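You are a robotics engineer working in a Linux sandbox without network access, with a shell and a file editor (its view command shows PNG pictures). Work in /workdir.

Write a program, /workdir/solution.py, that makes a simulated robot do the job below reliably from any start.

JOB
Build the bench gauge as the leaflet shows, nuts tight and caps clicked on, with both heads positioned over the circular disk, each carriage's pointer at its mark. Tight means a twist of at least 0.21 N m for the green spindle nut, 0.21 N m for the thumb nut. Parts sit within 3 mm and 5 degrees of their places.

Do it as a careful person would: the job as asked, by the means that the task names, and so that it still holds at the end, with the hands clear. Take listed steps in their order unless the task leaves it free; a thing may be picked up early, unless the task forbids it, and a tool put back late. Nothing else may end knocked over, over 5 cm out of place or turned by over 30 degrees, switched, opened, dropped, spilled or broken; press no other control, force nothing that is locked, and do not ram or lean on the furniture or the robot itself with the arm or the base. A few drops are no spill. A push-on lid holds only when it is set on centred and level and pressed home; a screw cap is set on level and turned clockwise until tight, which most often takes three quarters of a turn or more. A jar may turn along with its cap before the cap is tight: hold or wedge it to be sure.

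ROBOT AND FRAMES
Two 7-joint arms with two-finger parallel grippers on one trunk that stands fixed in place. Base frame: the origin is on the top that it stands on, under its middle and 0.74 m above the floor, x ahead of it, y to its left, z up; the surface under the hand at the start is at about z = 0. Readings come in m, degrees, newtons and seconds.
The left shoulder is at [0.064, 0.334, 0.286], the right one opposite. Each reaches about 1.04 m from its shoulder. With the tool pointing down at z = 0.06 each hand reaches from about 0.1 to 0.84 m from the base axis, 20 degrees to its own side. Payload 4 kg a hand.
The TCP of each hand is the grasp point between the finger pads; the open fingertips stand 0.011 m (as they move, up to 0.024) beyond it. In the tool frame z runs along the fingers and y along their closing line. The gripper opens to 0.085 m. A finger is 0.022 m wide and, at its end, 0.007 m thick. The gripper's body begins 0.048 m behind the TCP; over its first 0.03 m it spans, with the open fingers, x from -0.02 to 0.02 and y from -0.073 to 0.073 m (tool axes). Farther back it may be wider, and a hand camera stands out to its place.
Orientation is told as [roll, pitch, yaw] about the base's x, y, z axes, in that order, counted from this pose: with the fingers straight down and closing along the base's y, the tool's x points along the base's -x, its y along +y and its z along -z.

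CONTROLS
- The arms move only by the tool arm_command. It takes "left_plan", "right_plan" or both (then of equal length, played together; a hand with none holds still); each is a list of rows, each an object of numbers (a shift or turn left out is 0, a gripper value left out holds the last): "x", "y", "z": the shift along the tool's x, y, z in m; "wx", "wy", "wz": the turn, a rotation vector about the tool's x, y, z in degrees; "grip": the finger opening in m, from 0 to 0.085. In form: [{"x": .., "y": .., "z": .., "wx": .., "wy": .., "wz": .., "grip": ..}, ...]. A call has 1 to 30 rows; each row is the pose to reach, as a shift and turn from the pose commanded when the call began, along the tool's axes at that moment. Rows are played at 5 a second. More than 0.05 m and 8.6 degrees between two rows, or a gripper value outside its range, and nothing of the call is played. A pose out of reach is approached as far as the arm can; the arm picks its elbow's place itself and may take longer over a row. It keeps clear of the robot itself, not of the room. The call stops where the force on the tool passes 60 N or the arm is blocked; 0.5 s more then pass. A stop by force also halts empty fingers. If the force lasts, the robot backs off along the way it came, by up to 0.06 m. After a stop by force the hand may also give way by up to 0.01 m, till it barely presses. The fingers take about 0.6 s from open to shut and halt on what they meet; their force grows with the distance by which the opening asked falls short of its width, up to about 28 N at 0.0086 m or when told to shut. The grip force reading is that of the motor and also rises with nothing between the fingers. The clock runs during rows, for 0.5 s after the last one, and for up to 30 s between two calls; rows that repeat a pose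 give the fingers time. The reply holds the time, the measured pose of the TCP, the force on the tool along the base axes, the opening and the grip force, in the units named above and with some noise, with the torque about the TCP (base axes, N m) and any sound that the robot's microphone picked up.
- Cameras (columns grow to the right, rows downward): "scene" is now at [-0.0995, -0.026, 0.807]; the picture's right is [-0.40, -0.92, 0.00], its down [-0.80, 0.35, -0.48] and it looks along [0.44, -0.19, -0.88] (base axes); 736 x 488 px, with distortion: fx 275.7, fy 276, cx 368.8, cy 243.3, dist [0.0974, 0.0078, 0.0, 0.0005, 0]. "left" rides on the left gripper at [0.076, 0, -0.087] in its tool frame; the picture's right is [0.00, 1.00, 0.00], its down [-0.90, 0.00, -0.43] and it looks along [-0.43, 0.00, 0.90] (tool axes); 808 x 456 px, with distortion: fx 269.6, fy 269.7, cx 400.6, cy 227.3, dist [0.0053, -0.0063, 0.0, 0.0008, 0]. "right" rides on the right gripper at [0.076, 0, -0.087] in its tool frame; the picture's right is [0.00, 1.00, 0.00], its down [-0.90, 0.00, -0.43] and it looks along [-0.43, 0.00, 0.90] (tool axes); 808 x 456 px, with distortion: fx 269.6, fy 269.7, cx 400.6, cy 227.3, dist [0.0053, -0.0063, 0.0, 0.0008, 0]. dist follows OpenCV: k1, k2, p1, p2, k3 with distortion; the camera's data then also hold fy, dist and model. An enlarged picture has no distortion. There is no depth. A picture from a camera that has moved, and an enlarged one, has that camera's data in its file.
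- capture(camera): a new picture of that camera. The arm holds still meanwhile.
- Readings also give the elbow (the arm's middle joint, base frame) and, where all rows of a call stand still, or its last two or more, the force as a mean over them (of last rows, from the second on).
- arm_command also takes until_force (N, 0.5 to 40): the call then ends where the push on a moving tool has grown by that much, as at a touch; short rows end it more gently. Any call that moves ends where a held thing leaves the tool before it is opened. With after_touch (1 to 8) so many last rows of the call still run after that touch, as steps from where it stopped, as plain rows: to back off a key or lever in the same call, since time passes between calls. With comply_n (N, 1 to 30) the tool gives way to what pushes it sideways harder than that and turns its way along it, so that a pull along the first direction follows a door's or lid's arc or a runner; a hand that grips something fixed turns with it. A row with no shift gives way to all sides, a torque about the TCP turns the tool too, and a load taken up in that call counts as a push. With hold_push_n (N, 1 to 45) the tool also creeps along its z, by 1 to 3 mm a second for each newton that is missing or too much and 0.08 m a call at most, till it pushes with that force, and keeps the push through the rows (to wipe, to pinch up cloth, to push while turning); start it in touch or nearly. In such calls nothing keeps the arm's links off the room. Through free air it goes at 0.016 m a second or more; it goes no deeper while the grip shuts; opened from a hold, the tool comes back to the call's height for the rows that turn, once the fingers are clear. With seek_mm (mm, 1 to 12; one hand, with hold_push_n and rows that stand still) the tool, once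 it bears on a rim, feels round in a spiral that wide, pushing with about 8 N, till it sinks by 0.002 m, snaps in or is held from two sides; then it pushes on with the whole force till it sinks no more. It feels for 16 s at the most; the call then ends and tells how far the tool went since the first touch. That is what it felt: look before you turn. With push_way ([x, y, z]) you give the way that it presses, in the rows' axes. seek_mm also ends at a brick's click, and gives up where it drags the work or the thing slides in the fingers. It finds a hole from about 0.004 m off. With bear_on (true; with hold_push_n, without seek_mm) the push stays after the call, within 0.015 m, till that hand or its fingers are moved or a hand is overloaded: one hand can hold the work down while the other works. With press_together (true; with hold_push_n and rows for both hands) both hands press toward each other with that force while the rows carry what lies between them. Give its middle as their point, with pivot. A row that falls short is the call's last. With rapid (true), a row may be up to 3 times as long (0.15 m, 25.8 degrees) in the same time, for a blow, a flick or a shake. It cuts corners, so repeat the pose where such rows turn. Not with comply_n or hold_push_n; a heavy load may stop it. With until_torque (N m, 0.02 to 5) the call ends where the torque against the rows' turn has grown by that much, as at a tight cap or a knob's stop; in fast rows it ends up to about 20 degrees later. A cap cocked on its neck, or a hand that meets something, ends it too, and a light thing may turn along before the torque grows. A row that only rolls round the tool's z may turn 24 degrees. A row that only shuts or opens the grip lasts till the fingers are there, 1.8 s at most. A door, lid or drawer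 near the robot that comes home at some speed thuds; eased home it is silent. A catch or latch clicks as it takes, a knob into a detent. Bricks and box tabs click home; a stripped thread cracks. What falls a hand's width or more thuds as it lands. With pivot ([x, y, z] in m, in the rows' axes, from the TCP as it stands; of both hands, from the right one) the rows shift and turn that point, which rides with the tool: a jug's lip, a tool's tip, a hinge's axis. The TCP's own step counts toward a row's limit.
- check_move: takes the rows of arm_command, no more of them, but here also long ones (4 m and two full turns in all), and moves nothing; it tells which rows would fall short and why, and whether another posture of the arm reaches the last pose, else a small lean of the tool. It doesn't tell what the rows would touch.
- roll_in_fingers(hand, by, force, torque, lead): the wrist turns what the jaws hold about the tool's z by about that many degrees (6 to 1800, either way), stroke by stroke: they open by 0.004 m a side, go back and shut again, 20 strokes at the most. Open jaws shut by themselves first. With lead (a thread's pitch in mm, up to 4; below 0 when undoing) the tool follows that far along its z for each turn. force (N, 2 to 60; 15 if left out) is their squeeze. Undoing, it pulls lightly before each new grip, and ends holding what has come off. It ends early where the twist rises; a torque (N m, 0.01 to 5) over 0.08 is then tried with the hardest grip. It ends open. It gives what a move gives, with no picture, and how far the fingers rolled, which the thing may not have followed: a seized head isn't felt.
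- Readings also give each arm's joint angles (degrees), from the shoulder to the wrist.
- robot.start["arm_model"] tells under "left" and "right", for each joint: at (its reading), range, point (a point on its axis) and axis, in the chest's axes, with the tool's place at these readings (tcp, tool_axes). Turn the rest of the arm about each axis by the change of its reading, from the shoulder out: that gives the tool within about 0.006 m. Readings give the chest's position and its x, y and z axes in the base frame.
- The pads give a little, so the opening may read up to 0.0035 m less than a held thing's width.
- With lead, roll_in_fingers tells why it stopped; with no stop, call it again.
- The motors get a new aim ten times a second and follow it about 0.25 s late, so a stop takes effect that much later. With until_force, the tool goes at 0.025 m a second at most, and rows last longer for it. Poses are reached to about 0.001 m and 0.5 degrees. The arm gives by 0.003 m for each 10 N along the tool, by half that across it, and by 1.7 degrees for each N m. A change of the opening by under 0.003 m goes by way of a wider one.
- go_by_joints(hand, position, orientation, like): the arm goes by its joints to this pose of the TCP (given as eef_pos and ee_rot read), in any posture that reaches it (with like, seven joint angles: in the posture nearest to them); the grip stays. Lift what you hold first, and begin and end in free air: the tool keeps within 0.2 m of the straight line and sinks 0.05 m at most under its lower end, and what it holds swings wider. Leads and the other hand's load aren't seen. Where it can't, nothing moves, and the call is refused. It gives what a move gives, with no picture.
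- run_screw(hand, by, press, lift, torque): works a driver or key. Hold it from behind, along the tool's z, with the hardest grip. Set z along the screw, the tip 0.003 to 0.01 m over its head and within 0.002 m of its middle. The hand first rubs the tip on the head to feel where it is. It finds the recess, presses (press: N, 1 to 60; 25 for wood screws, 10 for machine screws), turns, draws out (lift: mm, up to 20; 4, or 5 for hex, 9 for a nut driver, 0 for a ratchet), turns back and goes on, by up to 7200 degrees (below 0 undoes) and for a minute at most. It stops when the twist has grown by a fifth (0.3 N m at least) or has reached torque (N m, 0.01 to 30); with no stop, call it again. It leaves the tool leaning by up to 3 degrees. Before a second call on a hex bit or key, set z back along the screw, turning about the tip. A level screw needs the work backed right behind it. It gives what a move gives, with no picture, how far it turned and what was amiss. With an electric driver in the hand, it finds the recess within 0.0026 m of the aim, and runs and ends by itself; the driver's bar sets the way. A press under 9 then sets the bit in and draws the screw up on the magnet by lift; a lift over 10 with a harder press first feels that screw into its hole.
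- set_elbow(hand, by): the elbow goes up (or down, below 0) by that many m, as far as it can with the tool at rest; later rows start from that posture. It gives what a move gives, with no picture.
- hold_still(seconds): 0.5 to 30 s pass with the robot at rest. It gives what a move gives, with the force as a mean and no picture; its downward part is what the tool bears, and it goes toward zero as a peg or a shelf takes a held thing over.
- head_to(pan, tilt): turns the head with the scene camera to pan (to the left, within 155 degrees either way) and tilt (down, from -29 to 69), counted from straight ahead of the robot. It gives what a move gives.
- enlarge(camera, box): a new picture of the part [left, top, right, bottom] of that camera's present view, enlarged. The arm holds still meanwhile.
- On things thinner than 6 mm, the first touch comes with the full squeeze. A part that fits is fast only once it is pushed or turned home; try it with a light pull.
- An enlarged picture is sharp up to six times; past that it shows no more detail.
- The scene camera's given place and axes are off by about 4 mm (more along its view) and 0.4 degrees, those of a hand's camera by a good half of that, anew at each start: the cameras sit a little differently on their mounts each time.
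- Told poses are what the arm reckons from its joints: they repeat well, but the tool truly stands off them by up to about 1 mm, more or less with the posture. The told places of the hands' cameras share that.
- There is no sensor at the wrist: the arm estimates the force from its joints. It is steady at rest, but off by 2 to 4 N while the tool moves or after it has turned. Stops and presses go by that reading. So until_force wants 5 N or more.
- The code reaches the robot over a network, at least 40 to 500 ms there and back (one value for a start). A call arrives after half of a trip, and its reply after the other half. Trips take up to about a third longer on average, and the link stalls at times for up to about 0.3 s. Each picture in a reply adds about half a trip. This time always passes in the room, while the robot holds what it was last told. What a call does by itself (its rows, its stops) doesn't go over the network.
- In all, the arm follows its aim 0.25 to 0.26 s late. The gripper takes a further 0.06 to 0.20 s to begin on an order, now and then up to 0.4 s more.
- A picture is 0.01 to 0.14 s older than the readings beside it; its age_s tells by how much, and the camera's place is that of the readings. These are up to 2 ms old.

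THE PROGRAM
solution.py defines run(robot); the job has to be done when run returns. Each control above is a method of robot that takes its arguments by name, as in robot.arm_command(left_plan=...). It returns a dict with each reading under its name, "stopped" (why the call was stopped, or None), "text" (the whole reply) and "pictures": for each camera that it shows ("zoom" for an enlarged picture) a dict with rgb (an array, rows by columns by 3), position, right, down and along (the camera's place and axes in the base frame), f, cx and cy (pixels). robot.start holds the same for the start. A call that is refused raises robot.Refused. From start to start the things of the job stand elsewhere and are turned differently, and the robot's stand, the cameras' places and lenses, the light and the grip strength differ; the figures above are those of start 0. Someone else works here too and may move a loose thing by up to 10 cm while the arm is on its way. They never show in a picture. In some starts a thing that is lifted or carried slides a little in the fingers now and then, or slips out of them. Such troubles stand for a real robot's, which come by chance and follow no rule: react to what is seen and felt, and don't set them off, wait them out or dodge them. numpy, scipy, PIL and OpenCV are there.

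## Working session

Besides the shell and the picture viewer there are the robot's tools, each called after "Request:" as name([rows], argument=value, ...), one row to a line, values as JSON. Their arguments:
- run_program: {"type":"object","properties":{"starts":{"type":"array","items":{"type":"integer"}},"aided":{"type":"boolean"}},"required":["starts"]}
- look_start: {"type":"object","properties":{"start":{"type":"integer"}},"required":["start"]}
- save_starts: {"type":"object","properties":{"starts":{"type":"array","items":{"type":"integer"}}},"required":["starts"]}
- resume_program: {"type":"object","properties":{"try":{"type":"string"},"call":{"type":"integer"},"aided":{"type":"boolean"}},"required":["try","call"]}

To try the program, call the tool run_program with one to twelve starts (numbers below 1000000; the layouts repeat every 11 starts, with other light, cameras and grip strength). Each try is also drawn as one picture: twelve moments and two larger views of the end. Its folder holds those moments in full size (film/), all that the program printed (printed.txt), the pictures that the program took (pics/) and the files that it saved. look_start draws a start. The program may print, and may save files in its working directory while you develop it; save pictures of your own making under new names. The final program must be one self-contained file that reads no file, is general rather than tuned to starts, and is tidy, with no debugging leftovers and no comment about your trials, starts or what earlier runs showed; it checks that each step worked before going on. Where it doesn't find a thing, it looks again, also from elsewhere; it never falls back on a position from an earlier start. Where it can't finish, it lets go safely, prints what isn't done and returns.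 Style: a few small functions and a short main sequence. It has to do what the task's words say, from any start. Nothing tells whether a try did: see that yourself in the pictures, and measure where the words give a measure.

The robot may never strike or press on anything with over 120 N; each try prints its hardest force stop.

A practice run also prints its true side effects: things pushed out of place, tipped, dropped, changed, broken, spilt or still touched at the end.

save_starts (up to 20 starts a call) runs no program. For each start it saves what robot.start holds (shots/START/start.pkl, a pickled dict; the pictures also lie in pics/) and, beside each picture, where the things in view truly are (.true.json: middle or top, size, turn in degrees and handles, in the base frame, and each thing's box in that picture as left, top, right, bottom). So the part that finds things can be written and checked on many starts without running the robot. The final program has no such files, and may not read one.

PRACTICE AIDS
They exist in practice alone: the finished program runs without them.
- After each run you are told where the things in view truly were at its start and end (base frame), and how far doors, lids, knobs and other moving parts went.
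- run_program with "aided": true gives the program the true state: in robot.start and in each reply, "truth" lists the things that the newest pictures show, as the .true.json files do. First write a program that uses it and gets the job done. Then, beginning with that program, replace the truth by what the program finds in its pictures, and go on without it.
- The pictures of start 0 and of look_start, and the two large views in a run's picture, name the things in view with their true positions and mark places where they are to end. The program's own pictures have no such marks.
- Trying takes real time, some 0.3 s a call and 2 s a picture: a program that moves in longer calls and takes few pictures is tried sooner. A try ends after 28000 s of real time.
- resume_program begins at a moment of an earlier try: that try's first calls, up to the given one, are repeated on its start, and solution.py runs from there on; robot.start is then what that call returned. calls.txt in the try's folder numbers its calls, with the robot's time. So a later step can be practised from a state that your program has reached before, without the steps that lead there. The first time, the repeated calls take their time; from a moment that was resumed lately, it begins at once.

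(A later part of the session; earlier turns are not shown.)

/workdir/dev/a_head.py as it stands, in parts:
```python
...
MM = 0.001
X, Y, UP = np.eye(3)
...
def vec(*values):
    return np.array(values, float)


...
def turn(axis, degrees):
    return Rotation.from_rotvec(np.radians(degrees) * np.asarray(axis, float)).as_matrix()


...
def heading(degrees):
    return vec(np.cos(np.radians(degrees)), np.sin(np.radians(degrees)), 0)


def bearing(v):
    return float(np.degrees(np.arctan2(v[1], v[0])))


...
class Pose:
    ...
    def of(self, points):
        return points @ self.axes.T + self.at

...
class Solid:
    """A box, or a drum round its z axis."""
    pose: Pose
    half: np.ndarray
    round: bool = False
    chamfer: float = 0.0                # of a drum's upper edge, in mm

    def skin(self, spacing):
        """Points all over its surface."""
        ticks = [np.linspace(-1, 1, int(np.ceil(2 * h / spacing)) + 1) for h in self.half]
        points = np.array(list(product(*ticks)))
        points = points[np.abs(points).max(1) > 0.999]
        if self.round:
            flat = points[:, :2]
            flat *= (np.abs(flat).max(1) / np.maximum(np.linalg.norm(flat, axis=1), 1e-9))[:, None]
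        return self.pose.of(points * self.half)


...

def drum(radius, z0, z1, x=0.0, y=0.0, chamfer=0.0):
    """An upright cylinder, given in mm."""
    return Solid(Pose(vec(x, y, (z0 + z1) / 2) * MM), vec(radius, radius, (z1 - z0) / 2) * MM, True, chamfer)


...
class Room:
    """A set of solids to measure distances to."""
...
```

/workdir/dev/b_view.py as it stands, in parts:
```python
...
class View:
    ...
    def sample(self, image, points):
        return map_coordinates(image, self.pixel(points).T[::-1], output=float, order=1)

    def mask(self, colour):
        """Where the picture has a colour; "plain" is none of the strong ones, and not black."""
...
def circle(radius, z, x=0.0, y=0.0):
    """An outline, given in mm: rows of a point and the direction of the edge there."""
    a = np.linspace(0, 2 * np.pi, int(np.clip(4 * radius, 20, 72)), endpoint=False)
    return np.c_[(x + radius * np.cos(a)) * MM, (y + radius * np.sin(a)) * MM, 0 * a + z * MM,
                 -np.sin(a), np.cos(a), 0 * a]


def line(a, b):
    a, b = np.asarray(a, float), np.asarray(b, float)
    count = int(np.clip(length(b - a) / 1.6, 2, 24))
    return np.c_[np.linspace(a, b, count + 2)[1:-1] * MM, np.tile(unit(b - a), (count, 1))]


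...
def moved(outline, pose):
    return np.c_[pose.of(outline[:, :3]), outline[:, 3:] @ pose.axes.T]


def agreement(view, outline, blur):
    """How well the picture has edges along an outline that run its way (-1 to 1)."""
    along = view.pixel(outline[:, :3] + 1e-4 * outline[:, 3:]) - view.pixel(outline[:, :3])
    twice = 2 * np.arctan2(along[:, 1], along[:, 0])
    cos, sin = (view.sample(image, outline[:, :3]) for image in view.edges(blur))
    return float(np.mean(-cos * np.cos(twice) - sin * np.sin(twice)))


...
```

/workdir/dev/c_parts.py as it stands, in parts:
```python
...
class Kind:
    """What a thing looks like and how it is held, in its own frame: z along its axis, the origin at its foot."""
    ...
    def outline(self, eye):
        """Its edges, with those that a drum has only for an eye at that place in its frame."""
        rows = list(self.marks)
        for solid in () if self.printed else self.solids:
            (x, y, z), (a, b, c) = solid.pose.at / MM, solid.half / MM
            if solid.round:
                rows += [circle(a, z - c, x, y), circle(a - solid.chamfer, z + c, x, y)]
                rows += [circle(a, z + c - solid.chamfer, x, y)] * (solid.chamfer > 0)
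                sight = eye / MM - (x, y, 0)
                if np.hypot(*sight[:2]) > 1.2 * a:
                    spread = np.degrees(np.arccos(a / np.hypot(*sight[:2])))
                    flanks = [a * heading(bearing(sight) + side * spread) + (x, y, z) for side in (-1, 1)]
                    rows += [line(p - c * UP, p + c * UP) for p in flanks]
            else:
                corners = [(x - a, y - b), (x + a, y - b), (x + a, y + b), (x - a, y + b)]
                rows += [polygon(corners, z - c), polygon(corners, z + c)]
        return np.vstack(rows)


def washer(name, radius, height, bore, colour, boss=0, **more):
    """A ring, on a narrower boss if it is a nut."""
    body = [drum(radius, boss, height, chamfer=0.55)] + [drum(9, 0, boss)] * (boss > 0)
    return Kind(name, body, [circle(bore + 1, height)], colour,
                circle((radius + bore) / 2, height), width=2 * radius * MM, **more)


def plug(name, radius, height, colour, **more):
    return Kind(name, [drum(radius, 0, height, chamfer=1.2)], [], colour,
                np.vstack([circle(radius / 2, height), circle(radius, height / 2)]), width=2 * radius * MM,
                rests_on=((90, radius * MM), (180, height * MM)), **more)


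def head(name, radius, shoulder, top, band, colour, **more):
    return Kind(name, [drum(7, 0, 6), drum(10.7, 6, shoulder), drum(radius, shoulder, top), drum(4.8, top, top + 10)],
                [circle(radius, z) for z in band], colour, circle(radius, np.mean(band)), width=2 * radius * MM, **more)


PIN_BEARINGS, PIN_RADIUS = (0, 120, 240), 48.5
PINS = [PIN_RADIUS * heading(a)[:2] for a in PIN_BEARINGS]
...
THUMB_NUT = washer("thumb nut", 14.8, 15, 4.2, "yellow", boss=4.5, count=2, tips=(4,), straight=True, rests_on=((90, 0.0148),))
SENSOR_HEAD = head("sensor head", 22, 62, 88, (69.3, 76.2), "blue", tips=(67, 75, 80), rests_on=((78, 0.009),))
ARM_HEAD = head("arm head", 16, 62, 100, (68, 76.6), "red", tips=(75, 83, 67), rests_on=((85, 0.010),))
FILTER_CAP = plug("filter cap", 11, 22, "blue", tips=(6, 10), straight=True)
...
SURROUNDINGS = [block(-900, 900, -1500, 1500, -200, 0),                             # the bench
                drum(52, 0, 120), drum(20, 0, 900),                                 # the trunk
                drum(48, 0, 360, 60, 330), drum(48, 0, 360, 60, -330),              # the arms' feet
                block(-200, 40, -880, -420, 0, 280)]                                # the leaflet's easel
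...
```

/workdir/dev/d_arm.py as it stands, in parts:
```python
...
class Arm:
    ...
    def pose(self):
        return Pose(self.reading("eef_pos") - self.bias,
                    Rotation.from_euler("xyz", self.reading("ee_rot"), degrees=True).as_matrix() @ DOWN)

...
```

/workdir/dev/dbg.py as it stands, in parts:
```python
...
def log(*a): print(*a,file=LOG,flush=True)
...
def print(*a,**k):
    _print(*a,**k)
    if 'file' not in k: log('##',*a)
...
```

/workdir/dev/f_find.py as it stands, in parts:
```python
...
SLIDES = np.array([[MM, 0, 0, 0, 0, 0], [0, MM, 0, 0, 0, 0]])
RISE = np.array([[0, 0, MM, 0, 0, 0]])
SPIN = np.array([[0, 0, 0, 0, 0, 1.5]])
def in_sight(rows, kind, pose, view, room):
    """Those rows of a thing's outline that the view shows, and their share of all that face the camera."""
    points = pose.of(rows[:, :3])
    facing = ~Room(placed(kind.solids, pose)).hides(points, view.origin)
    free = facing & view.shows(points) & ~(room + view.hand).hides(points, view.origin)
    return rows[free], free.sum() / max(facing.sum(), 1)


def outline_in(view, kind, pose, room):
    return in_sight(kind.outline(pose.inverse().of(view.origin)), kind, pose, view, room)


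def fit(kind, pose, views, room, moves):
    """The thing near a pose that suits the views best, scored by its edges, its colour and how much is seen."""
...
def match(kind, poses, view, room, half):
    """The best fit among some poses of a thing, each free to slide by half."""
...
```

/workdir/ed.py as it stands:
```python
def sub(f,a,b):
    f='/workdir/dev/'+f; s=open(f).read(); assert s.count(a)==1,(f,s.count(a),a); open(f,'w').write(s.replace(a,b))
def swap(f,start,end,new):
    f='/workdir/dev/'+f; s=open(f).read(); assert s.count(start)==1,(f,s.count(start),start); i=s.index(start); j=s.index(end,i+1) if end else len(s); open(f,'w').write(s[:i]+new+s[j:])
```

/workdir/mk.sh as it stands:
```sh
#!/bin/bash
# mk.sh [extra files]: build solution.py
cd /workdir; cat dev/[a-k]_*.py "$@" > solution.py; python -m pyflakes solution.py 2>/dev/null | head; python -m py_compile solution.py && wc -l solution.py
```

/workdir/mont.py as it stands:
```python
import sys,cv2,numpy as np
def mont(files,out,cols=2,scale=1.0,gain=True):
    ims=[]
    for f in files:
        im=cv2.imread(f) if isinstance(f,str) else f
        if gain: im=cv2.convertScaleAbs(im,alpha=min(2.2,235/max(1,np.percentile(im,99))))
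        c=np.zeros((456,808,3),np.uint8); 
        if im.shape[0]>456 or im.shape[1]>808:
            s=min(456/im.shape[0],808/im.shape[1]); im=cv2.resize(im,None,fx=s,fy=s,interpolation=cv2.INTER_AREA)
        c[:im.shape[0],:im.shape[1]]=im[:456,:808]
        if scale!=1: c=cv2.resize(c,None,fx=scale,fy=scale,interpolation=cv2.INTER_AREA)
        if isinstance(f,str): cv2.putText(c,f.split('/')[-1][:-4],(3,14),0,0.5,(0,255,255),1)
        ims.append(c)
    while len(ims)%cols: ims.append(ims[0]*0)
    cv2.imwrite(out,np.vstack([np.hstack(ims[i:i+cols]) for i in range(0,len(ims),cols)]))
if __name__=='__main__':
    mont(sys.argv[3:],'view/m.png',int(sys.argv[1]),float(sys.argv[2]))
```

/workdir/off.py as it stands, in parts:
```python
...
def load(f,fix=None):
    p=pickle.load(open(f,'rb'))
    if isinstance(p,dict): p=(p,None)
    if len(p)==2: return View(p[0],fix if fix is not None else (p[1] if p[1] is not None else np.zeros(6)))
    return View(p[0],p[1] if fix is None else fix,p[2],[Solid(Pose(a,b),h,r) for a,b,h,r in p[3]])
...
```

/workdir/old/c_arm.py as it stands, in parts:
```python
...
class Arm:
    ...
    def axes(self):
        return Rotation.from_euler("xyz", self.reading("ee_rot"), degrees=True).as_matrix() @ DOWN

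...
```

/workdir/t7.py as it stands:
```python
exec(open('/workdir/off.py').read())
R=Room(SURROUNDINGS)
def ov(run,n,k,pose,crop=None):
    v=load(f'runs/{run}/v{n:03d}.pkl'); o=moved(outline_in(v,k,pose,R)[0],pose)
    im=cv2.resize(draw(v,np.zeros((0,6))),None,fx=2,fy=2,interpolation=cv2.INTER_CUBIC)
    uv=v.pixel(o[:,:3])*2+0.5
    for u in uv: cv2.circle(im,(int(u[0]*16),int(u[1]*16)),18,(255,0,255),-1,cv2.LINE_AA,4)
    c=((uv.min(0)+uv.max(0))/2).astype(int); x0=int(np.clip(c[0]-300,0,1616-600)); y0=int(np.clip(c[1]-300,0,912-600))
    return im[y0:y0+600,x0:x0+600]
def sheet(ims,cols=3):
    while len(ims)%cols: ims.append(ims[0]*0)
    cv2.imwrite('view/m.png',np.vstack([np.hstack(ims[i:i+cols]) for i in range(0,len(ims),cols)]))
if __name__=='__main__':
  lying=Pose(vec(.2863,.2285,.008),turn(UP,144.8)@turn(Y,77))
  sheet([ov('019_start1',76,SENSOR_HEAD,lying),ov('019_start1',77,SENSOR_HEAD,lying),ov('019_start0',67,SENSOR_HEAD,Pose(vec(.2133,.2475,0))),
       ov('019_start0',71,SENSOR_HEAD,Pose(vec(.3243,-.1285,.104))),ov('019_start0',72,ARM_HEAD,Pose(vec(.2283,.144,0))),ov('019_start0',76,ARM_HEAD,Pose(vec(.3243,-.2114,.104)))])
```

```bash
cd /workdir; tail -4 runs/019_start5/log.txt | cut -c1-400; tail -3 runs/019_start5/calls.txt | cut -c1-400; python - <<'E'
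import re,numpy as np,glob
# j3 change against yaw change in Cartesian moves
for f in ['runs/019_start0/log.txt','runs/019_start4/log.txt']:
    last={}
    for l in open(f):
        m=re.match(r'(\d+) ([rl]) (\w+) .*?t ([\d.]+) \[(.*?)\] \[(.*?)\] F.* j3 (\S+)',l)
        if not m: continue
        p=np.array(m[5].split(),float); r=np.array(m[6].split(','),float); j=float(m[7])
        if m[2] in last and m[3]=='arm_c':
            p0,r0,j0=last[m[2]]; dy=(r[2]-r0[2]+180)%360-180
            if abs(j-j0)>12: print(m[1],m[2],p0,r0,'->',p,r,'dyaw',round(dy),'j3',j0,j)
        last[m[2]]=p,r,j
E
```

```text
195 l arm_c  t 386.2 [  83.2 -245.5  136.7] [0.0, -14.8, -105.3] F [-0.3, 1.9, -1.7] w 0.016 j3 0.3  ['left hand out of reach, approached as far as the arm can: row 6 (row 6: the arm would meet the other arm; short by 0.026 m and 0.0 degrees)']
## the left arm stopped: it fell short
## Not done: disk rests and all that follows, because the disk rest could not be put down.
196 l arm_c  t 387.4 [  83.2 -245.   136.3] [0.0, -14.8, -105.3] F [-0.7, 1.7, -1.2] w 0.016 j3 0.3  ['left hand out of reach, approached as far as the arm can: row 2 (row 2: the arm would meet the other arm; short by 0.082 m and 0.0 degrees)']
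194 382.5 s arm_command
195 386.2 s arm_command
196 387.4 s arm_command
7 r [ 269.7 -219.9  379.7] [-2.000e-01 -1.000e-01  1.202e+02] -> [ 300.  -499.8  380.6] [ 0.1  0.2 59.7] dyaw -60 j3 1.9 33.9
20 r [ 321.9 -175.   190.7] [ 1.000e-01 -1.000e-01  1.219e+02] -> [ 322.  -174.2  189.8] [ 3.000e-01  1.000e-01 -1.484e+02] dyaw 90 j3 -0.4 -60.7
35 r [ 321.4 -174.1  190.7] [  0.    0.2 -58.1] -> [ 419.8 -299.   319.5] [ -0.2   0.  -89.7] dyaw -32 j3 -7.8 4.8
38 r [ 419.8 -299.   319.5] [ -0.2   0.  -89.7] -> [ 399.4 -600.1  319.3] [-3.000e-01 -1.000e-01 -1.503e+02] dyaw -61 j3 4.8 29.1
46 r [ 170.3 -599.8  320. ] [-2.000e-01 -1.000e-01 -1.798e+02] -> [  68.7 -451.1  308.6] [   0.3   15.  -120.1] dyaw 60 j3 11.1 44.1
65 l [ 324.8 -170.3  189.8] [ 0.   0.1 27. ] -> [ 324.6 -170.4  190.2] [  0.    0.3 117.5] dyaw 90 j3 -0.9 68.7
74 l [ 324.5 -170.2  299.8] [-1.000e-01 -3.000e-01  1.175e+02] -> [ 325.3 -170.3  300.4] [   0.2    0.  -152.6] dyaw 90 j3 -0.8 50.5
85 l [420.9  58.9 320.4] [ 1.000e-01  0.000e+00 -1.503e+02] -> [169.9 100.  319.4] [  0.2   0.5 179.9] dyaw -30 j3 3.4 -11.6
121 r [ 433.  -515.9   35.9] [ 0.000e+00 -1.000e-01  1.439e+02] -> [ 324.1 -169.1  162.5] [   0.2   -0.3 -120. ] dyaw 96 j3 0.8 -29.8
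192 r [ 251.7 -443.1   34. ] [ -0.2 -15.  150.5] -> [ 351.7 -125.6  113.3] [  -0.3  -15.1 -135.5] dyaw 74 j3 0.9 -22.3
241 r [ 324.  -170.9  203.5] [  -0.2    0.3 -150.1] -> [ 462.3 -134.2  108.1] [   0.     0.2 -119.8] dyaw 30 j3 5.0 -10.5
265 r [ 325.4 -168.8  218.3] [-0.1  0.5 63.3] -> [ 324.8 -168.7  299.6] [-0.1  0.5 63.2] dyaw 0 j3 83.5 99.2
285 r [ 203.6 -141.1  267.3] [ 1.00e-01  1.48e+01 -1.50e+02] -> [ 202.  -247.1  267.3] [  0.   14.7 149.8] dyaw -60 j3 -5.6 -21.4
298 r [ 270.3 -211.   228.5] [ 1.0e-01  3.0e-01 -1.8e+02] -> [ 200.5 -210.8  267.3] [ -0.2  15.2 179.9] dyaw 0 j3 -9.6 -22.2
311 r [ 265.4 -658.1   24.8] [-1.000e-01  0.000e+00  1.407e+02] -> [ 300.3 -128.7  208.4] [-1.000e-01  0.000e+00  1.798e+02] dyaw 39 j3 1.5 -45.9
340 r [ 159.7 -438.   184.8] [  0.6 -29.7 178.5] -> [ 159.9 -437.7  259.1] [-1.000e-01  0.000e+00  1.501e+02] dyaw -28 j3 -11.8 1.3
353 r [ 167.6 -439.1   28.1] [ 1.000e-01 -3.020e+01 -1.761e+02] -> [ 302.7 -211.2  213.8] [  0.2 -30.  179.9] dyaw -4 j3 -5.6 -25.9
427 l [234.9 208.6 221.6] [  0.  -15.  119.9] -> [235.9 288.7 221.8] [-0.2 15.1 59.8] dyaw -60 j3 -6.4 60.8
430 l [235.9 288.7 221.8] [-0.2 15.1 59.8] -> [235.2 288.5 300.2] [-0.1 15.  59.8] dyaw 0 j3 60.8 47.0
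443 r [211.8 247.9  90. ] [   1.4    0.2 -104.8] -> [ 324.5 -128.7  266.2] [ 1.000e-01  3.000e-01 -1.649e+02] dyaw -60 j3 -2.0 14.8
460 l [268.6 167.9 234.5] [-1.000e-01 -1.500e+01 -1.499e+02] -> [179.1 143.7 233.9] [  0.   15.2 179.8] dyaw -30 j3 -16.3 -41.5
518 r [ 360.  -128.1  350.5] [  0.2 -14.8 179.9] -> [ 287.8 -127.   349.1] [-1.000e-01  1.480e+01  1.799e+02] dyaw 0 j3 -2.0 -16.2
586 r [ 324.7 -129.9  304.9] [   0.2   -0.2 -150.3] -> [ 453.6 -286.7  111. ] [   0.3    0.  -179.9] dyaw -30 j3 -12.5 1.1
611 r [ 266.  -245.2  463.9] [  -0.2   15.2 -150. ] -> [ 342.6 -179.5  359.6] [ 1.000e-01 -1.510e+01 -1.199e+02] dyaw 30 j3 -2.1 -14.4
640 r [ 420.  -300.   320.6] [-1.000e-01 -2.000e-01 -1.798e+02] -> [ 358.1 -528.3  309.7] [  0.   15.2 119.8] dyaw -60 j3 2.9 17.8
662 l [378.3 131.8 309.5] [-1.00e-01  1.49e+01  1.20e+02] -> [169.7 183.3 309. ] [-0.3 15.3 90.1] dyaw -30 j3 -18.1 -5.2
7 r [ 270.3 -220.2  380.5] [  0.2   0.1 -90. ] -> [ 299.2 -500.1  379.5] [   0.    -0.3 -150.2] dyaw -60 j3 0.4 34.2
25 r [ 323.8 -218.5  190.8] [-2.000e-01 -1.000e-01  1.131e+02] -> [ 324.7 -217.8  190.3] [  -0.2   -0.3 -157.2] dyaw 90 j3 7.0 -54.2
43 r [ 420.5 -299.9  319.6] [ -0.4   0.1 -89.8] -> [ 399.5 -600.1  319.8] [ 0.000e+00 -1.000e-01 -1.501e+02] dyaw -60 j3 -0.6 21.5
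51 r [ 170.1 -599.9  320.1] [-1.000e-01  1.000e-01 -1.798e+02] -> [  68.3 -451.5  308.3] [-1.00e-01  1.47e+01 -1.20e+02] dyaw 60 j3 10.9 43.8
70 l [ 325.6 -219.6  189.9] [ 0.1  0.1 25.3] -> [ 325.4 -220.4  190. ] [  0.    0.2 115.4] dyaw 90 j3 0.0 67.5
79 l [ 324.8 -220.1  300. ] [0.000e+00 1.000e-01 1.153e+02] -> [ 325.9 -220.5  299.6] [  -0.2    0.2 -154.5] dyaw 90 j3 -0.2 29.6
90 l [420.3  60.  319.8] [ 1.000e-01 -1.000e-01 -1.503e+02] -> [169.8  99.8 319.4] [-1.000e-01  3.000e-01 -1.798e+02] dyaw -30 j3 3.6 -11.6
93 l [169.8  99.8 319.4] [-1.000e-01  3.000e-01 -1.798e+02] -> [260.5  59.4 277.1] [  0.   29.7 179.9] dyaw 0 j3 -11.6 -24.1
103 r [ 296.2 -604.5  379.6] [  0.   0. 130.] -> [ 492.1 -341.8  308.9] [  0.2 -15.1 149.9] dyaw 20 j3 2.8 -15.3
145 r [ 325.9 -221.8  149.3] [  -0.2    0.2 -164.7] -> [ 403.2 -488.8  115.5] [  0.2   0.  143.5] dyaw -52 j3 -9.4 10.5
152 r [ 404.8 -488.2   35.9] [ 0.00e+00 -1.00e-01  1.42e+02] -> [ 325.6 -219.8  164.1] [ 1.000e-01  1.000e-01 -1.504e+02] dyaw 68 j3 7.8 -12.7
175 r [ 330.6 -602.6   34.3] [  0. -15. 135.] -> [ 279.  -219.3  112.9] [ 1.000e-01 -1.480e+01 -1.794e+02] dyaw 46 j3 0.3 -21.1
223 r [ 281.1 -524.3  113.4] [  0.  -15.1 135.9] -> [ 280.4 -457.   251.5] [-0.2 15.  89.7] dyaw -46 j3 -9.1 -21.1
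232 r [ 158.7 -609.7  142.5] [  0.1 -15.2  59.9] -> [ 208.5 -560.9  142. ] [ 0.  15.  29.9] dyaw -30 j3 12.0 49.7
245 r [ 172.9 -598.3   28.1] [  0.1 -41.6  80.3] -> [ 352.8 -158.5  109.7] [ 0.1 44.9 75.8] dyaw -4 j3 1.6 17.1
320 r [ 324.2 -218.6  214.4] [-0.8 -0.1 37.5] -> [ 324.3 -219.2  299.6] [-0.8 -0.1 37.5] dyaw 0 j3 101.4 115.1
326 r [ 200.4 -131.8  267.2] [   0.2   15.1 -179.8] -> [270.4 -84.5 218.1] [-1.000e-01  0.000e+00  1.799e+02] dyaw 0 j3 -0.9 13.9
333 r [ 270.7 -180.1  229.1] [ 2.0e-01 -1.0e-01  1.8e+02] -> [ 200.3 -179.3  266.5] [-1.000e-01  1.500e+01  1.799e+02] dyaw 0 j3 12.2 -15.1
339 r [ 212.5 -286.9  266.9] [  0.   14.6 120.1] -> [ 271.3 -354.5  218. ] [-1.000e-01 -1.000e-01 -1.798e+02] dyaw 60 j3 -13.0 62.4
340 r [ 271.3 -354.5  218. ] [-1.000e-01 -1.000e-01 -1.798e+02] -> [ 271.6 -354.3  169.1] [-1.000e-01  0.000e+00 -1.799e+02] dyaw 0 j3 62.4 77.9
348 r [ 271.5 -259.8  168.5] [   0.     0.3 -180. ] -> [ 271.4 -260.   228.5] [-1.0e-01  5.0e-01 -1.8e+02] dyaw 0 j3 83.9 59.6
349 r [ 271.4 -260.   228.5] [-1.0e-01  5.0e-01 -1.8e+02] -> [ 271.3 -260.   299.6] [0.0e+00 1.0e-01 1.8e+02] dyaw 0 j3 59.6 44.6
365 r [ 436.7 -671.6   25.6] [   0.     0.  -151.2] -> [ 297.4 -178.6  211.2] [  -0.3   -0.2 -179.8] dyaw -29 j3 0.5 -23.1
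412 l [302.9   9.1  28.3] [ 0.  0. 90.] -> [ 249.4 -178.3  215.5] [  0.    0.  164.7] dyaw 75 j3 -2.3 12.4
456 r [290.7 119.9  28.5] [-1.0e-01  1.0e-01 -1.2e+02] -> [ 250.4 -261.1  215.7] [ 1.000e-01  0.000e+00 -1.651e+02] dyaw -45 j3 0.4 15.0
471 r [ 248.8 -262.4  273.8] [   0.2   -0.7 -118.2] -> [ 250.3 -260.8  311.6] [1.000e-01 0.000e+00 1.501e+02] dyaw -92 j3 -6.4 -42.0
481 r [ 215.  -262.5  302.6] [  0.3  13.8 176.3] -> [ 218.3 -281.3  306.3] [ 1.000e-01  1.520e+01 -1.496e+02] dyaw 34 j3 -15.3 11.5
499 r [ 280.  -282.4  314.9] [ 1.000e-01 -1.490e+01  1.501e+02] -> [ 213.5 -264.8  315. ] [1.000e-01 1.520e+01 1.799e+02] dyaw 30 j3 16.7 -4.7
502 r [ 213.5 -264.8  315. ] [1.000e-01 1.520e+01 1.799e+02] -> [ 249.2 -264.3  274. ] [  -0.2   -0.2 -164.9] dyaw 15 j3 -4.7 18.6
511 r [ 249.1 -263.2  215.8] [ 0.00e+00  1.00e-01 -1.65e+02] -> [ 180.9 -264.1  425.5] [-1.000e-01  1.520e+01 -1.798e+02] dyaw -15 j3 19.3 -5.5
514 r [ 180.9 -264.1  425.5] [-1.000e-01  1.520e+01 -1.798e+02] -> [ 279.4 -282.6  315.5] [  0.  -15.2 149.8] dyaw -30 j3 -5.5 23.8
522 r [ 213.8 -264.4  314.4] [-1.000e-01  1.510e+01  1.799e+02] -> [ 248.  -264.1  274.5] [   0.3    0.5 -164.9] dyaw 15 j3 -0.1 26.5
541 r [ 182.9 -264.1  425.8] [   0.    15.1 -179.8] -> [ 284.5 -183.1  321.8] [  0.2 -15.1 179.9] dyaw 0 j3 0.5 34.0
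```

```bash
cd /workdir; cat off.py; ./mk.sh; python t7.py
```

```text
import pickle,glob,sys,time,json
src=''.join(open(f).read() for f in sorted(glob.glob('/workdir/dev/[a-k]_*.py')))
exec(src)
np.set_printoptions(precision=4, suppress=True, linewidth=200)
def load(f,fix=None):
    p=pickle.load(open(f,'rb'))
    if isinstance(p,dict): p=(p,None)
    if len(p)==2: return View(p[0],fix if fix is not None else (p[1] if p[1] is not None else np.zeros(6)))
    return View(p[0],p[1] if fix is None else fix,p[2],[Solid(Pose(a,b),h,r) for a,b,h,r in p[3]])
def draw(v,outline,img=None,col=(255,0,255)):
    im=cv2.convertScaleAbs(v.rgb[:,:,::-1].copy(),alpha=min(2.5,235/np.percentile(v.rgb,99))) if img is None else img
    for u in v.pixel(outline[:,:3]):
        if np.abs(u).max()<2000: cv2.circle(im,(int(u[0]*16),int(u[1]*16)),16,col,-1,cv2.LINE_AA,4)
    return im
from mont import mont
1597 solution.py
```

View /workdir/view/m.png

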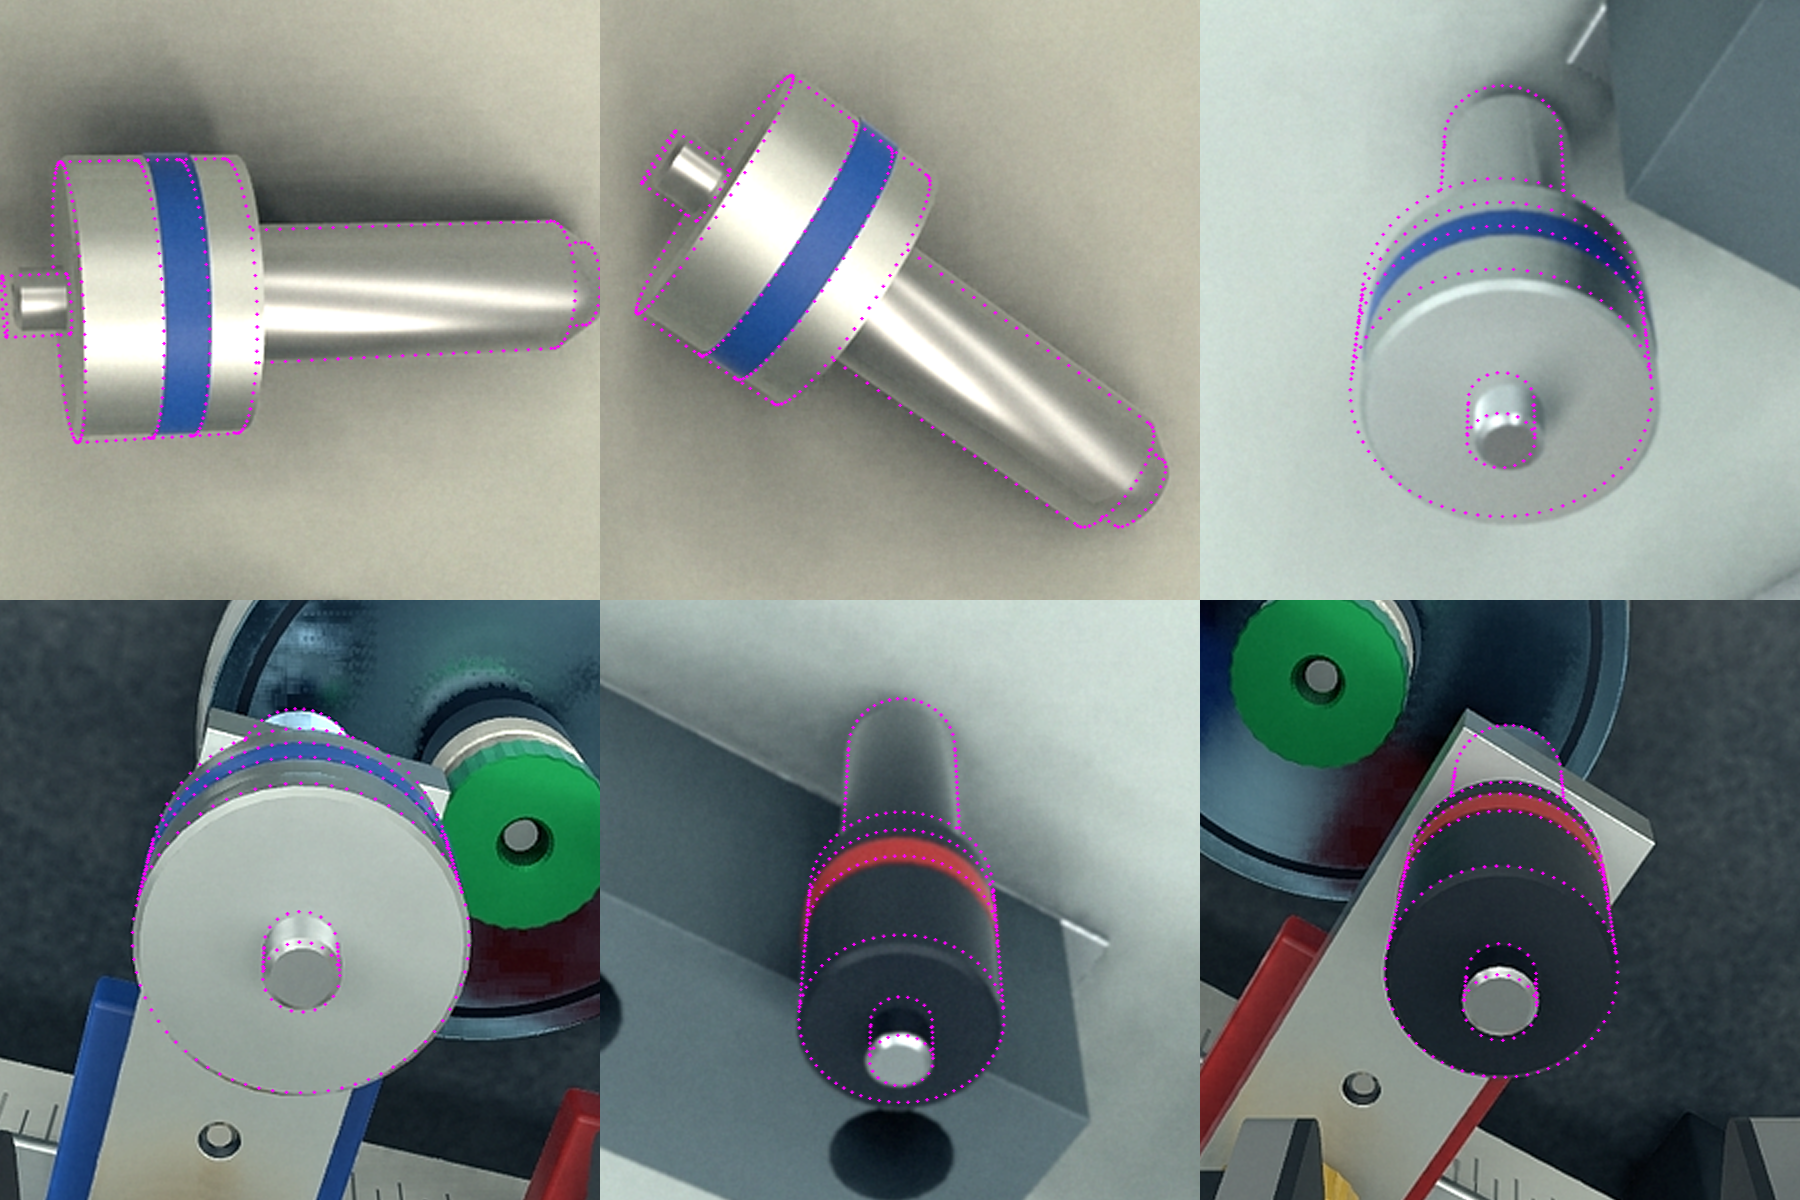

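```bash
cd /workdir; python - <<'E'
exec(open('ed.py').read())
sub('a_head.py',"    chamfer: float = 0.0                # of a drum's upper edge, in mm","    chamfers: tuple = (0.0, 0.0)        # of a drum's lower and upper edge, in mm")
sub('a_head.py',"def drum(radius, z0, z1, x=0.0, y=0.0, chamfer=0.0):","def drum(radius, z0, z1, x=0.0, y=0.0, chamfers=(0.0, 0.0)):")
sub('a_head.py',"(z1 - z0) / 2) * MM, True, chamfer)","(z1 - z0) / 2) * MM, True, chamfers)")
swap('c_parts.py',"                rows += [circle(a, z - c, x, y), circle(a - solid","            else:\n                corners",'''                low, high = z - c + solid.chamfers[0], z + c - solid.chamfers[1]
                rims = {(a - solid.chamfers[0], z - c), (a, low), (a, high), (a - solid.chamfers[1], z + c)}
                rows += [circle(*rim, x, y) for rim in sorted(rims)]
                sight = eye / MM - (x, y, 0)
                if np.hypot(*sight[:2]) > 1.2 * a:
                    spread = np.degrees(np.arccos(a / np.hypot(*sight[:2])))
                    flanks = [a * heading(bearing(sight) + side * spread) + (x, y, 0) for side in (-1, 1)]
                    rows += [line(p + low * UP, p + high * UP) for p in flanks]
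''')
sub('c_parts.py',"height, chamfer=0.55)","height, chamfers=(0, 0.55))")
sub('c_parts.py',"height, chamfer=1.2)","height, chamfers=(0, 1.2))")
E
cat > hf.py <<'E'
exec(open('/workdir/off.py').read())
R=Room(SURROUNDINGS)
def mk(p,colour):
    sr,cone,sh,r,top,ch,b0,b1,br,pr,pl,pc,cb=p
    return Kind('h',[drum(sr,0,sh,chamfers=(cone,0)),drum(r,sh,top,chamfers=(cb,ch)),drum(pr,top,top+pl,chamfers=(0,pc))],[circle(br,b0),circle(br,b1)],colour,circle(r,(b0+b1)/2))
names='sr cone sh r top ch b0 b1 br pr pl pc cb'.split()
def V(run,*ns): return [load(f'runs/{run}/v{n:03d}.pkl') for n in ns]
def study(p,colour,cases):
    p=np.array(p,float)
    for it in range(4):
        k=mk(p,colour); sc=[]
        for c in cases:
            if c[2]=='lie':
                t=np.c_[np.zeros((2,3)),c[1].axes.T[:2]*0.8]; mv=np.vstack([SLIDES,RISE,t])
            else: mv=SLIDES
            f=fit(k,c[1],c[0],R,mv); c[1]=f.pose; sc.append(round(f.score,2))
        print(it,sc,dict(zip(names,np.round(p,2).tolist())))
        def score(p):
            k=mk(p,colour)
            return np.mean([agreement(v,moved(outline_in(v,k,c[1],R)[0],c[1]),1.2) for c in cases for v in c[0]])
        for i in range(len(p)):
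            ds=np.arange(-1.2,1.21,0.2); ds=[d for d in ds if p[i]+d>=0]
            s=[score(p+d*np.eye(len(p))[i]) for d in ds]; p[i]+=ds[int(np.argmax(s))]
    for c in cases: print(c[1].at*1000,c[1].tilt)
study([10.5,5,62,22,90,1,69.5,76.5,22.2,4.4,8,1,0.6],'blue',[[V('019_start1',76,77),Pose(vec(.2863,.2285,.008),turn(UP,144.8)@turn(Y,77)),'lie'],[V('019_start0',67,68,69),Pose(vec(.2133,.2475,0)),''],[V('019_start0',71),Pose(vec(.3243,-.1285,.104)),'']])
study([10.5,5,62,16,102,1,68.5,76.5,16.2,4.4,8,1,0.6],'red',[[V('019_start0',72,73,74),Pose(vec(.2283,.144,0)),''],[V('019_start0',76),Pose(vec(.3243,-.2114,.104)),'']])
E
python hf.py; grep -h -A0 -i "head\"" shots/1/pics/*.true.json | head -3; python - <<'E'
import json,glob
for s in range(11):
    seen={}
    for f in glob.glob(f'/workdir/shots/{s}/pics/*.true.json'):
        d=json.load(open(f)); d=d if isinstance(d,list) else d.get('things',d)
        for t in d:
            if 'head' in t['name'] and 'bracket' not in t['name'] and t.get('middle',t.get('top'))[1]>-0.9: seen[t['name']]={k:v for k,v in t.items() if k not in('box','name')}
    print(s,seen)
E
```

```text
0 [0.37, 0.53, 0.51] {'sr': 10.5, 'cone': 5.0, 'sh': 62.0, 'r': 22.0, 'top': 90.0, 'ch': 1.0, 'b0': 69.5, 'b1': 76.5, 'br': 22.2, 'pr': 4.4, 'pl': 8.0, 'pc': 1.0, 'cb': 0.6}
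1 [0.45, 0.64, 0.6] {'sr': 10.5, 'cone': 6.2, 'sh': 61.4, 'r': 22.0, 'top': 90.0, 'ch': 1.0, 'b0': 69.9, 'b1': 76.9, 'br': 22.0, 'pr': 5.0, 'pl': 8.0, 'pc': 1.0, 'cb': 0.6}
2 [0.46, 0.64, 0.59] {'sr': 10.5, 'cone': 7.0, 'sh': 61.4, 'r': 22.0, 'top': 90.0, 'ch': 1.0, 'b0': 69.9, 'b1': 76.9, 'br': 22.0, 'pr': 5.0, 'pl': 8.0, 'pc': 1.0, 'cb': 0.6}
3 [0.48, 0.64, 0.59] {'sr': 10.7, 'cone': 7.4, 'sh': 61.4, 'r': 22.0, 'top': 90.0, 'ch': 1.0, 'b0': 69.9, 'b1': 76.9, 'br': 22.0, 'pr': 5.0, 'pl': 8.0, 'pc': 1.0, 'cb': 0.6}
[287.9369 228.0977   9.0729] 78.49125393814228
[211.5406 247.8063   0.    ] 0.0
[ 324.27   -128.5981  104.    ] 0.0
0 [0.53, 0.49] {'sr': 10.5, 'cone': 5.0, 'sh': 62.0, 'r': 16.0, 'top': 102.0, 'ch': 1.0, 'b0': 68.5, 'b1': 76.5, 'br': 16.2, 'pr': 4.4, 'pl': 8.0, 'pc': 1.0, 'cb': 0.6}
1 [0.61, 0.59] {'sr': 11.1, 'cone': 3.8, 'sh': 61.2, 'r': 16.0, 'top': 101.8, 'ch': 1.0, 'b0': 69.1, 'b1': 77.7, 'br': 16.2, 'pr': 5.0, 'pl': 8.2, 'pc': 0.8, 'cb': 0.2}
2 [np.float64(0.62), np.float64(0.58)] {'sr': 11.1, 'cone': 2.8, 'sh': 61.2, 'r': 16.0, 'top': 101.8, 'ch': 1.2, 'b0': 69.1, 'b1': 77.7, 'br': 16.2, 'pr': 5.0, 'pl': 8.2, 'pc': 0.8, 'cb': 0.2}
3 [np.float64(0.63), 0.58] {'sr': 11.1, 'cone': 2.8, 'sh': 61.2, 'r': 16.0, 'top': 101.8, 'ch': 1.2, 'b0': 68.9, 'b1': 77.5, 'br': 16.2, 'pr': 5.0, 'pl': 8.2, 'pc': 0.8, 'cb': 0.2}
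[227.3539 143.6871   0.    ] 0.0
[ 324.5147 -211.3108  104.    ] 0.0
{"time_s": 0.0, "things": [{"name": "brass spacer ring", "centre": [0.252, -0.538, 0.005], "size": [0.048, 0.048, 0.01], "yaw": 79.0, "tilt": 0, "foot_top_z": [0.0, 0.01], "box": [1, -9, 46, 19]}, {"name": "small turntable", "centre": [0.367, -0.652, 0.014], "size": [0.124, 0.124, 0.028], "yaw": -7.0, "tilt": 0, "foot_top_z": [0.0, 0.028], "box": [-18, 46, 41, 142]}, {"name": "disk rest", "centre": [0.33, -0.547, 0.009], "size": [0.016, 0.016, 0.018], "yaw": 55.0, "tilt": 0, "foot_top_z": [0.0, 0.018], "box": [27, 54, 55, 71]}, {"name": "disk rest", "centre": [0.441, -0.52, 0.009], "size": [0.016, 0.016, 0.018], "yaw": 148.0, "tilt": 0, "foot_top_z": [0.0, 0.018], "box": [87, 143, 109, 156]}, {"name": "disk rest", "centre": [0.202, -0.684, 0.009], "size": [0.016, 0.016, 0.018], "yaw": -38.0, "tilt": 0, "foot_top_z": [0.0, 0.018]}, {"name": "small circular disk", "centre": [0.389, 0.11, 0.01], "size": [0.12, 0.12, 0.02], "yaw": 23.0, "tilt": 0, "foot_top_z": [0.0, 0.02], "box": [488, 58, 576, 152]}, {"name": "clamp collar", "centre": [0.307, -0.459, 0.005], "size": [0.032, 0.032, 0.01], "yaw": 112.0, "tilt": 0, "foot_top_z": [0.0, 0.01], "box": [81, 24, 116, 56]}, {"name": "head bracket", "centre": [0.416, -0.462, 0.006], "size": [0.036, 0.117, 0.012], "yaw": -78.0, "tilt": 0, "foot_top_z": [0.0, 0.012], "box": [87, 80, 168, 173]}, {"name": "small arm head", "centre": [0.124, 0.09, 0.055], "size": [0.032, 0.032, 0.11], "yaw": -159.0, "tilt": 0, "foot_top_z": [0.0, 0.11]}, {"name": "small sensor head", "centre": [0.247, 0.256, 0.019], "size": [0.044, 0.044, 0.098], "yaw": 54.0, "tilt": 78, "foot_top_z": [-0.014, 0.052], "box": [643, -16, 693, 22]}, {"name": "green spindle nut", "centre": [0.461, -0.192, 0.008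], "size": [0.033, 0.033, 0.015], "yaw": -40.0, "tilt": 0, "foot_top_z": [0.0, 0.015], "box": [309, 150, 333, 173]}, {"name": "thumb nut", "centre": [0.258, 0.039, 0.008], "size": [0.03, 0.03, 0.015], "yaw": 44.0, "tilt": 0, "foot_top_z": [0.0, 0.015], "box": [483, -17, 511, 3]}, {"name": "lamp cap", "centre": [0.472, -0.388, 0.011], "size": [0.022, 0.022, 0.022], "yaw": -108.0, "tilt": 0, "foot_top_z": [0.0, 0.022], "box": [180, 160, 205, 178]}, {"name": "thumb nut", "centre": [0.327, 0.239, 0.008], "size": [0.03, 0.03, 0.015], "yaw": 67.0, "tilt": 0, "foot_top_z": [0.0, 0.015], "box": [630, 42, 660, 70]}, {"name": "filter cap", "centre": [0.483, -0.074, 0.011], "size": [0.022, 0.022, 0.022], "yaw": -83.0, "tilt": 0, "foot_top_z": [0.0, 0.022], "box": [393, 167, 407, 185]}, {"name": "blue carriage", "centre": [0.248, -0.085, 0.148], "handles": [[0.265, -0.085, 0.149]], "moves": "slides", "axis": [0.0, -1.0, 0.0], "now": 0.0, "shut_open": [0.0, 0.105]}]}
--
{"time_s": 0.0, "things": [{"name": "brass spacer ring", "centre": [0.252, -0.538, 0.005], "size": [0.048, 0.048, 0.01], "yaw": 79.0, "tilt": 0, "foot_top_z": [0.0, 0.01], "box": [326, -5, 360, 37]}, {"name": "small turntable", "centre": [0.367, -0.652, 0.014], "size": [0.124, 0.124, 0.028], "yaw": -7.0, "tilt": 0, "foot_top_z": [0.0, 0.028], "box": [240, 58, 319, 142]}, {"name": "disk rest", "centre": [0.33, -0.547, 0.009], "size": [0.016, 0.016, 0.018], "yaw": 55.0, "tilt": 0, "foot_top_z": [0.0, 0.018], "box": [335, 70, 347, 83]}, {"name": "disk rest", "centre": [0.441, -0.52, 0.009], "size": [0.016, 0.016, 0.018], "yaw": 148.0, "tilt": 0, "foot_top_z": [0.0, 0.018], "box": [357, 144, 367, 155]}, {"name": "disk rest", "centre": [0.202, -0.684, 0.009], "size": [0.016, 0.016, 0.018], "yaw": -38.0, "tilt": 0, "foot_top_z":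 [0.0, 0.018]}, {"name": "small circular disk", "centre": [0.389, 0.11, 0.01], "size": [0.12, 0.12, 0.02], "yaw": 23.0, "tilt": 0, "foot_top_z": [0.0, 0.02], "box": [689, 80, 768, 156]}, {"name": "clamp collar", "centre": [0.307, -0.459, 0.005], "size": [0.032, 0.032, 0.01], "yaw": 112.0, "tilt": 0, "foot_top_z": [0.0, 0.01], "box": [386, 48, 407, 72]}, {"name": "head bracket", "centre": [0.416, -0.462, 0.006], "size": [0.036, 0.117, 0.012], "yaw": -78.0, "tilt": 0, "foot_top_z": [0.0, 0.012], "box": [377, 94, 412, 170]}, {"name": "small arm head", "centre": [0.124, 0.09, 0.055], "size": [0.032, 0.032, 0.11], "yaw": -159.0, "tilt": 0, "foot_top_z": [0.0, 0.11]}, {"name": "small sensor head", "centre": [0.247, 0.256, 0.019], "size": [0.044, 0.044, 0.098], "yaw": 54.0, "tilt": 78, "foot_top_z": [-0.014, 0.052]}, {"name": "green spindle nut", "centre": [0.461, -0.192, 0.008], "size": [0.033, 0.033, 0.015], "yaw": -40.0, "tilt": 0, "foot_top_z": [0.0, 0.015], "box": [536, 151, 557, 171]}, {"name": "thumb nut", "centre": [0.258, 0.039, 0.008], "size": [0.03, 0.03, 0.015], "yaw": 44.0, "tilt": 0, "foot_top_z": [0.0, 0.015], "box": [717, 22, 740, 39]}, {"name": "lamp cap", "centre": [0.472, -0.388, 0.011], "size": [0.022, 0.022, 0.022], "yaw": -108.0, "tilt": 0, "foot_top_z": [0.0, 0.022], "box": [430, 160, 443, 175]}, {"name": "thumb nut", "centre": [0.327, 0.239, 0.008], "size": [0.03, 0.03, 0.015], "yaw": 67.0, "tilt": 0, "foot_top_z": [0.0, 0.015], "box": [809, 74, 820, 93]}, {"name": "filter cap", "centre": [0.483, -0.074, 0.011], "size": [0.022, 0.022, 0.022], "yaw": -83.0, "tilt": 0, "foot_top_z": [0.0, 0.022], "box": [598, 167, 618, 182]}, {"name": "blue carriage", "centre": [0.248, -0.085, 0.148], "handles": [[0.265, -0.085, 0.149]], "moves": "slides", "axis": [0.0, -1.0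, 0.0], "now": 0.0, "shut_open": [0.0, 0.105], "box": [716, -13, 789, 35]}]}Traceback (most recent call last):
  File "<stdin>", line 7, in <module>
TypeError: 'NoneType' object is not subscriptable
```

```bash
cd /workdir; python - <<'E'
exec(open('ed.py').read())
swap('c_parts.py',"def head(name","PIN_BEARINGS, PIN_RADIUS",'''def head(name, radius, top, band, colour, **more):
    """A shank with a pointed foot, a body with a band of colour, and a pin for the cap."""
    solids = [drum(10.8, 0, 61.5, chamfers=(6, 0)), drum(radius, 61.5, top, chamfers=(0, 1)),
              drum(5, top, top + PEG, chamfers=(0, 1))]
    return Kind(name, solids, [circle(radius + 0.1, z) for z in band], colour, circle(radius, np.mean(band)),
                width=2 * radius * MM, **more)


PEG = 8                                 # the length of a head's pin, in mm
''')
sub('c_parts.py','''22, 62, 88, (69.3, 76.2), "blue", tips=(67, 75, 80), rests_on=((78, 0.009),))''','''22, 90, (69.9, 76.9), "blue", tips=(67, 75, 80), rests_on=((78.3, 0.009),))''')
sub('c_parts.py','''16, 62, 100, (68, 76.6), "red"''','''16, 102, (69, 77.6), "red"''')
E
python - <<'E'
exec(open('t7.py').read().split("if __name__")[0])
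vs=[load(f'runs/019_start1/v{n:03d}.pkl') for n in (76,77)]
p=Pose(vec(.2879,.2281,.009),turn(UP,144.8)@turn(Y,78.4))
t=np.c_[np.zeros((2,3)),p.axes.T[:2]*0.8]; mv=np.vstack([SLIDES,RISE,t])
for vv in (vs,vs[:1],vs[1:]):
    f=fit(SENSOR_HEAD,p,vv,R,mv if len(vv)>1 else np.vstack([SLIDES,SPIN])); print(f.score,f.pose.at,f.pose.tilt)
    if len(vv)>1: p=f.pose
for v in vs:
    print(agreement(v,moved(outline_in(v,SENSOR_HEAD,p,R)[0],p),1.2), v.sample(v.mask('blue'),p.of(in_sight(SENSOR_HEAD.paint,SENSOR_HEAD,p,v,R)[0][:,:3])).mean())
sheet([ov('019_start1',76,SENSOR_HEAD,p),ov('019_start1',77,SENSOR_HEAD,p)],2)
import json
for s in range(11):
    seen={}
    for f in glob.glob(f'/workdir/shots/{s}/pics/*.true.json'):
        for t in json.load(open(f))['things']:
            if ('head' in t['name'] and 'bracket' not in t['name'] or 'rack' in t['name'].split()) and t['centre'][1]>-0.9: seen[t['name']]=(t['centre'],t.get('tilt'),t.get('yaw'))
    print(s,seen)
E
```

```text
0.46316576118809283 [0.2879 0.2282 0.009 ] 78.50702552944267
0.585799428002005 [0.2882 0.2282 0.009 ] 78.50702552944267
0.4267285984424778 [0.2877 0.2281 0.009 ] 78.50702552944267
0.5390539578967348 0.908683645911486
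0.38726715722279054 0.8665246936494887
0 {'small arm head': ([0.228, 0.144, 0.055], 0, -18.0), 'small sensor head': ([0.212, 0.248, 0.049], 0, 138.0)}
1 {'small arm head': ([0.124, 0.09, 0.055], 0, -159.0), 'small sensor head': ([0.247, 0.256, 0.019], 78, 54.0)}
2 {'small arm head': ([0.103, 0.069, 0.055], 0, 170.0), 'small sensor head': ([0.175, 0.169, 0.049], 0, -20.0)}
3 {'small arm head': ([0.204, -0.003, 0.055], 0, 152.0), 'small sensor head': ([0.146, 0.121, 0.06], 3, 139.0)}
4 {'small arm head': ([0.2, 0.004, 0.055], 0, 176.0), 'small sensor head': ([0.124, 0.162, 0.049], 0, 14.0)}
5 {'small arm head': ([0.225, 0.014, 0.055], 0, -162.0), 'small sensor head': ([0.123, 0.112, 0.049], 0, 30.0)}
6 {'small arm head': ([0.223, 0.079, 0.067], 2, 177.0), 'small sensor head': ([0.188, 0.219, 0.049], 0, -126.0)}
7 {'small arm head': ([0.113, 0.133, 0.055], 0, 67.0), 'small sensor head': ([0.104, 0.191, 0.049], 0, -7.0)}
8 {'small arm head': ([0.114, 0.017, 0.055], 0, -100.0), 'small sensor head': ([0.112, 0.157, 0.049], 0, -112.0)}
9 {'small arm head': ([0.144, 0.062, 0.066], 5, 142.0), 'small sensor head': ([0.22, 0.187, 0.049], 0, 176.0)}
10 {'small arm head': ([0.13, 0.125, 0.055], 0, 9.0), 'small sensor head': ([0.201, 0.239, 0.049], 0, -49.0)}
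```

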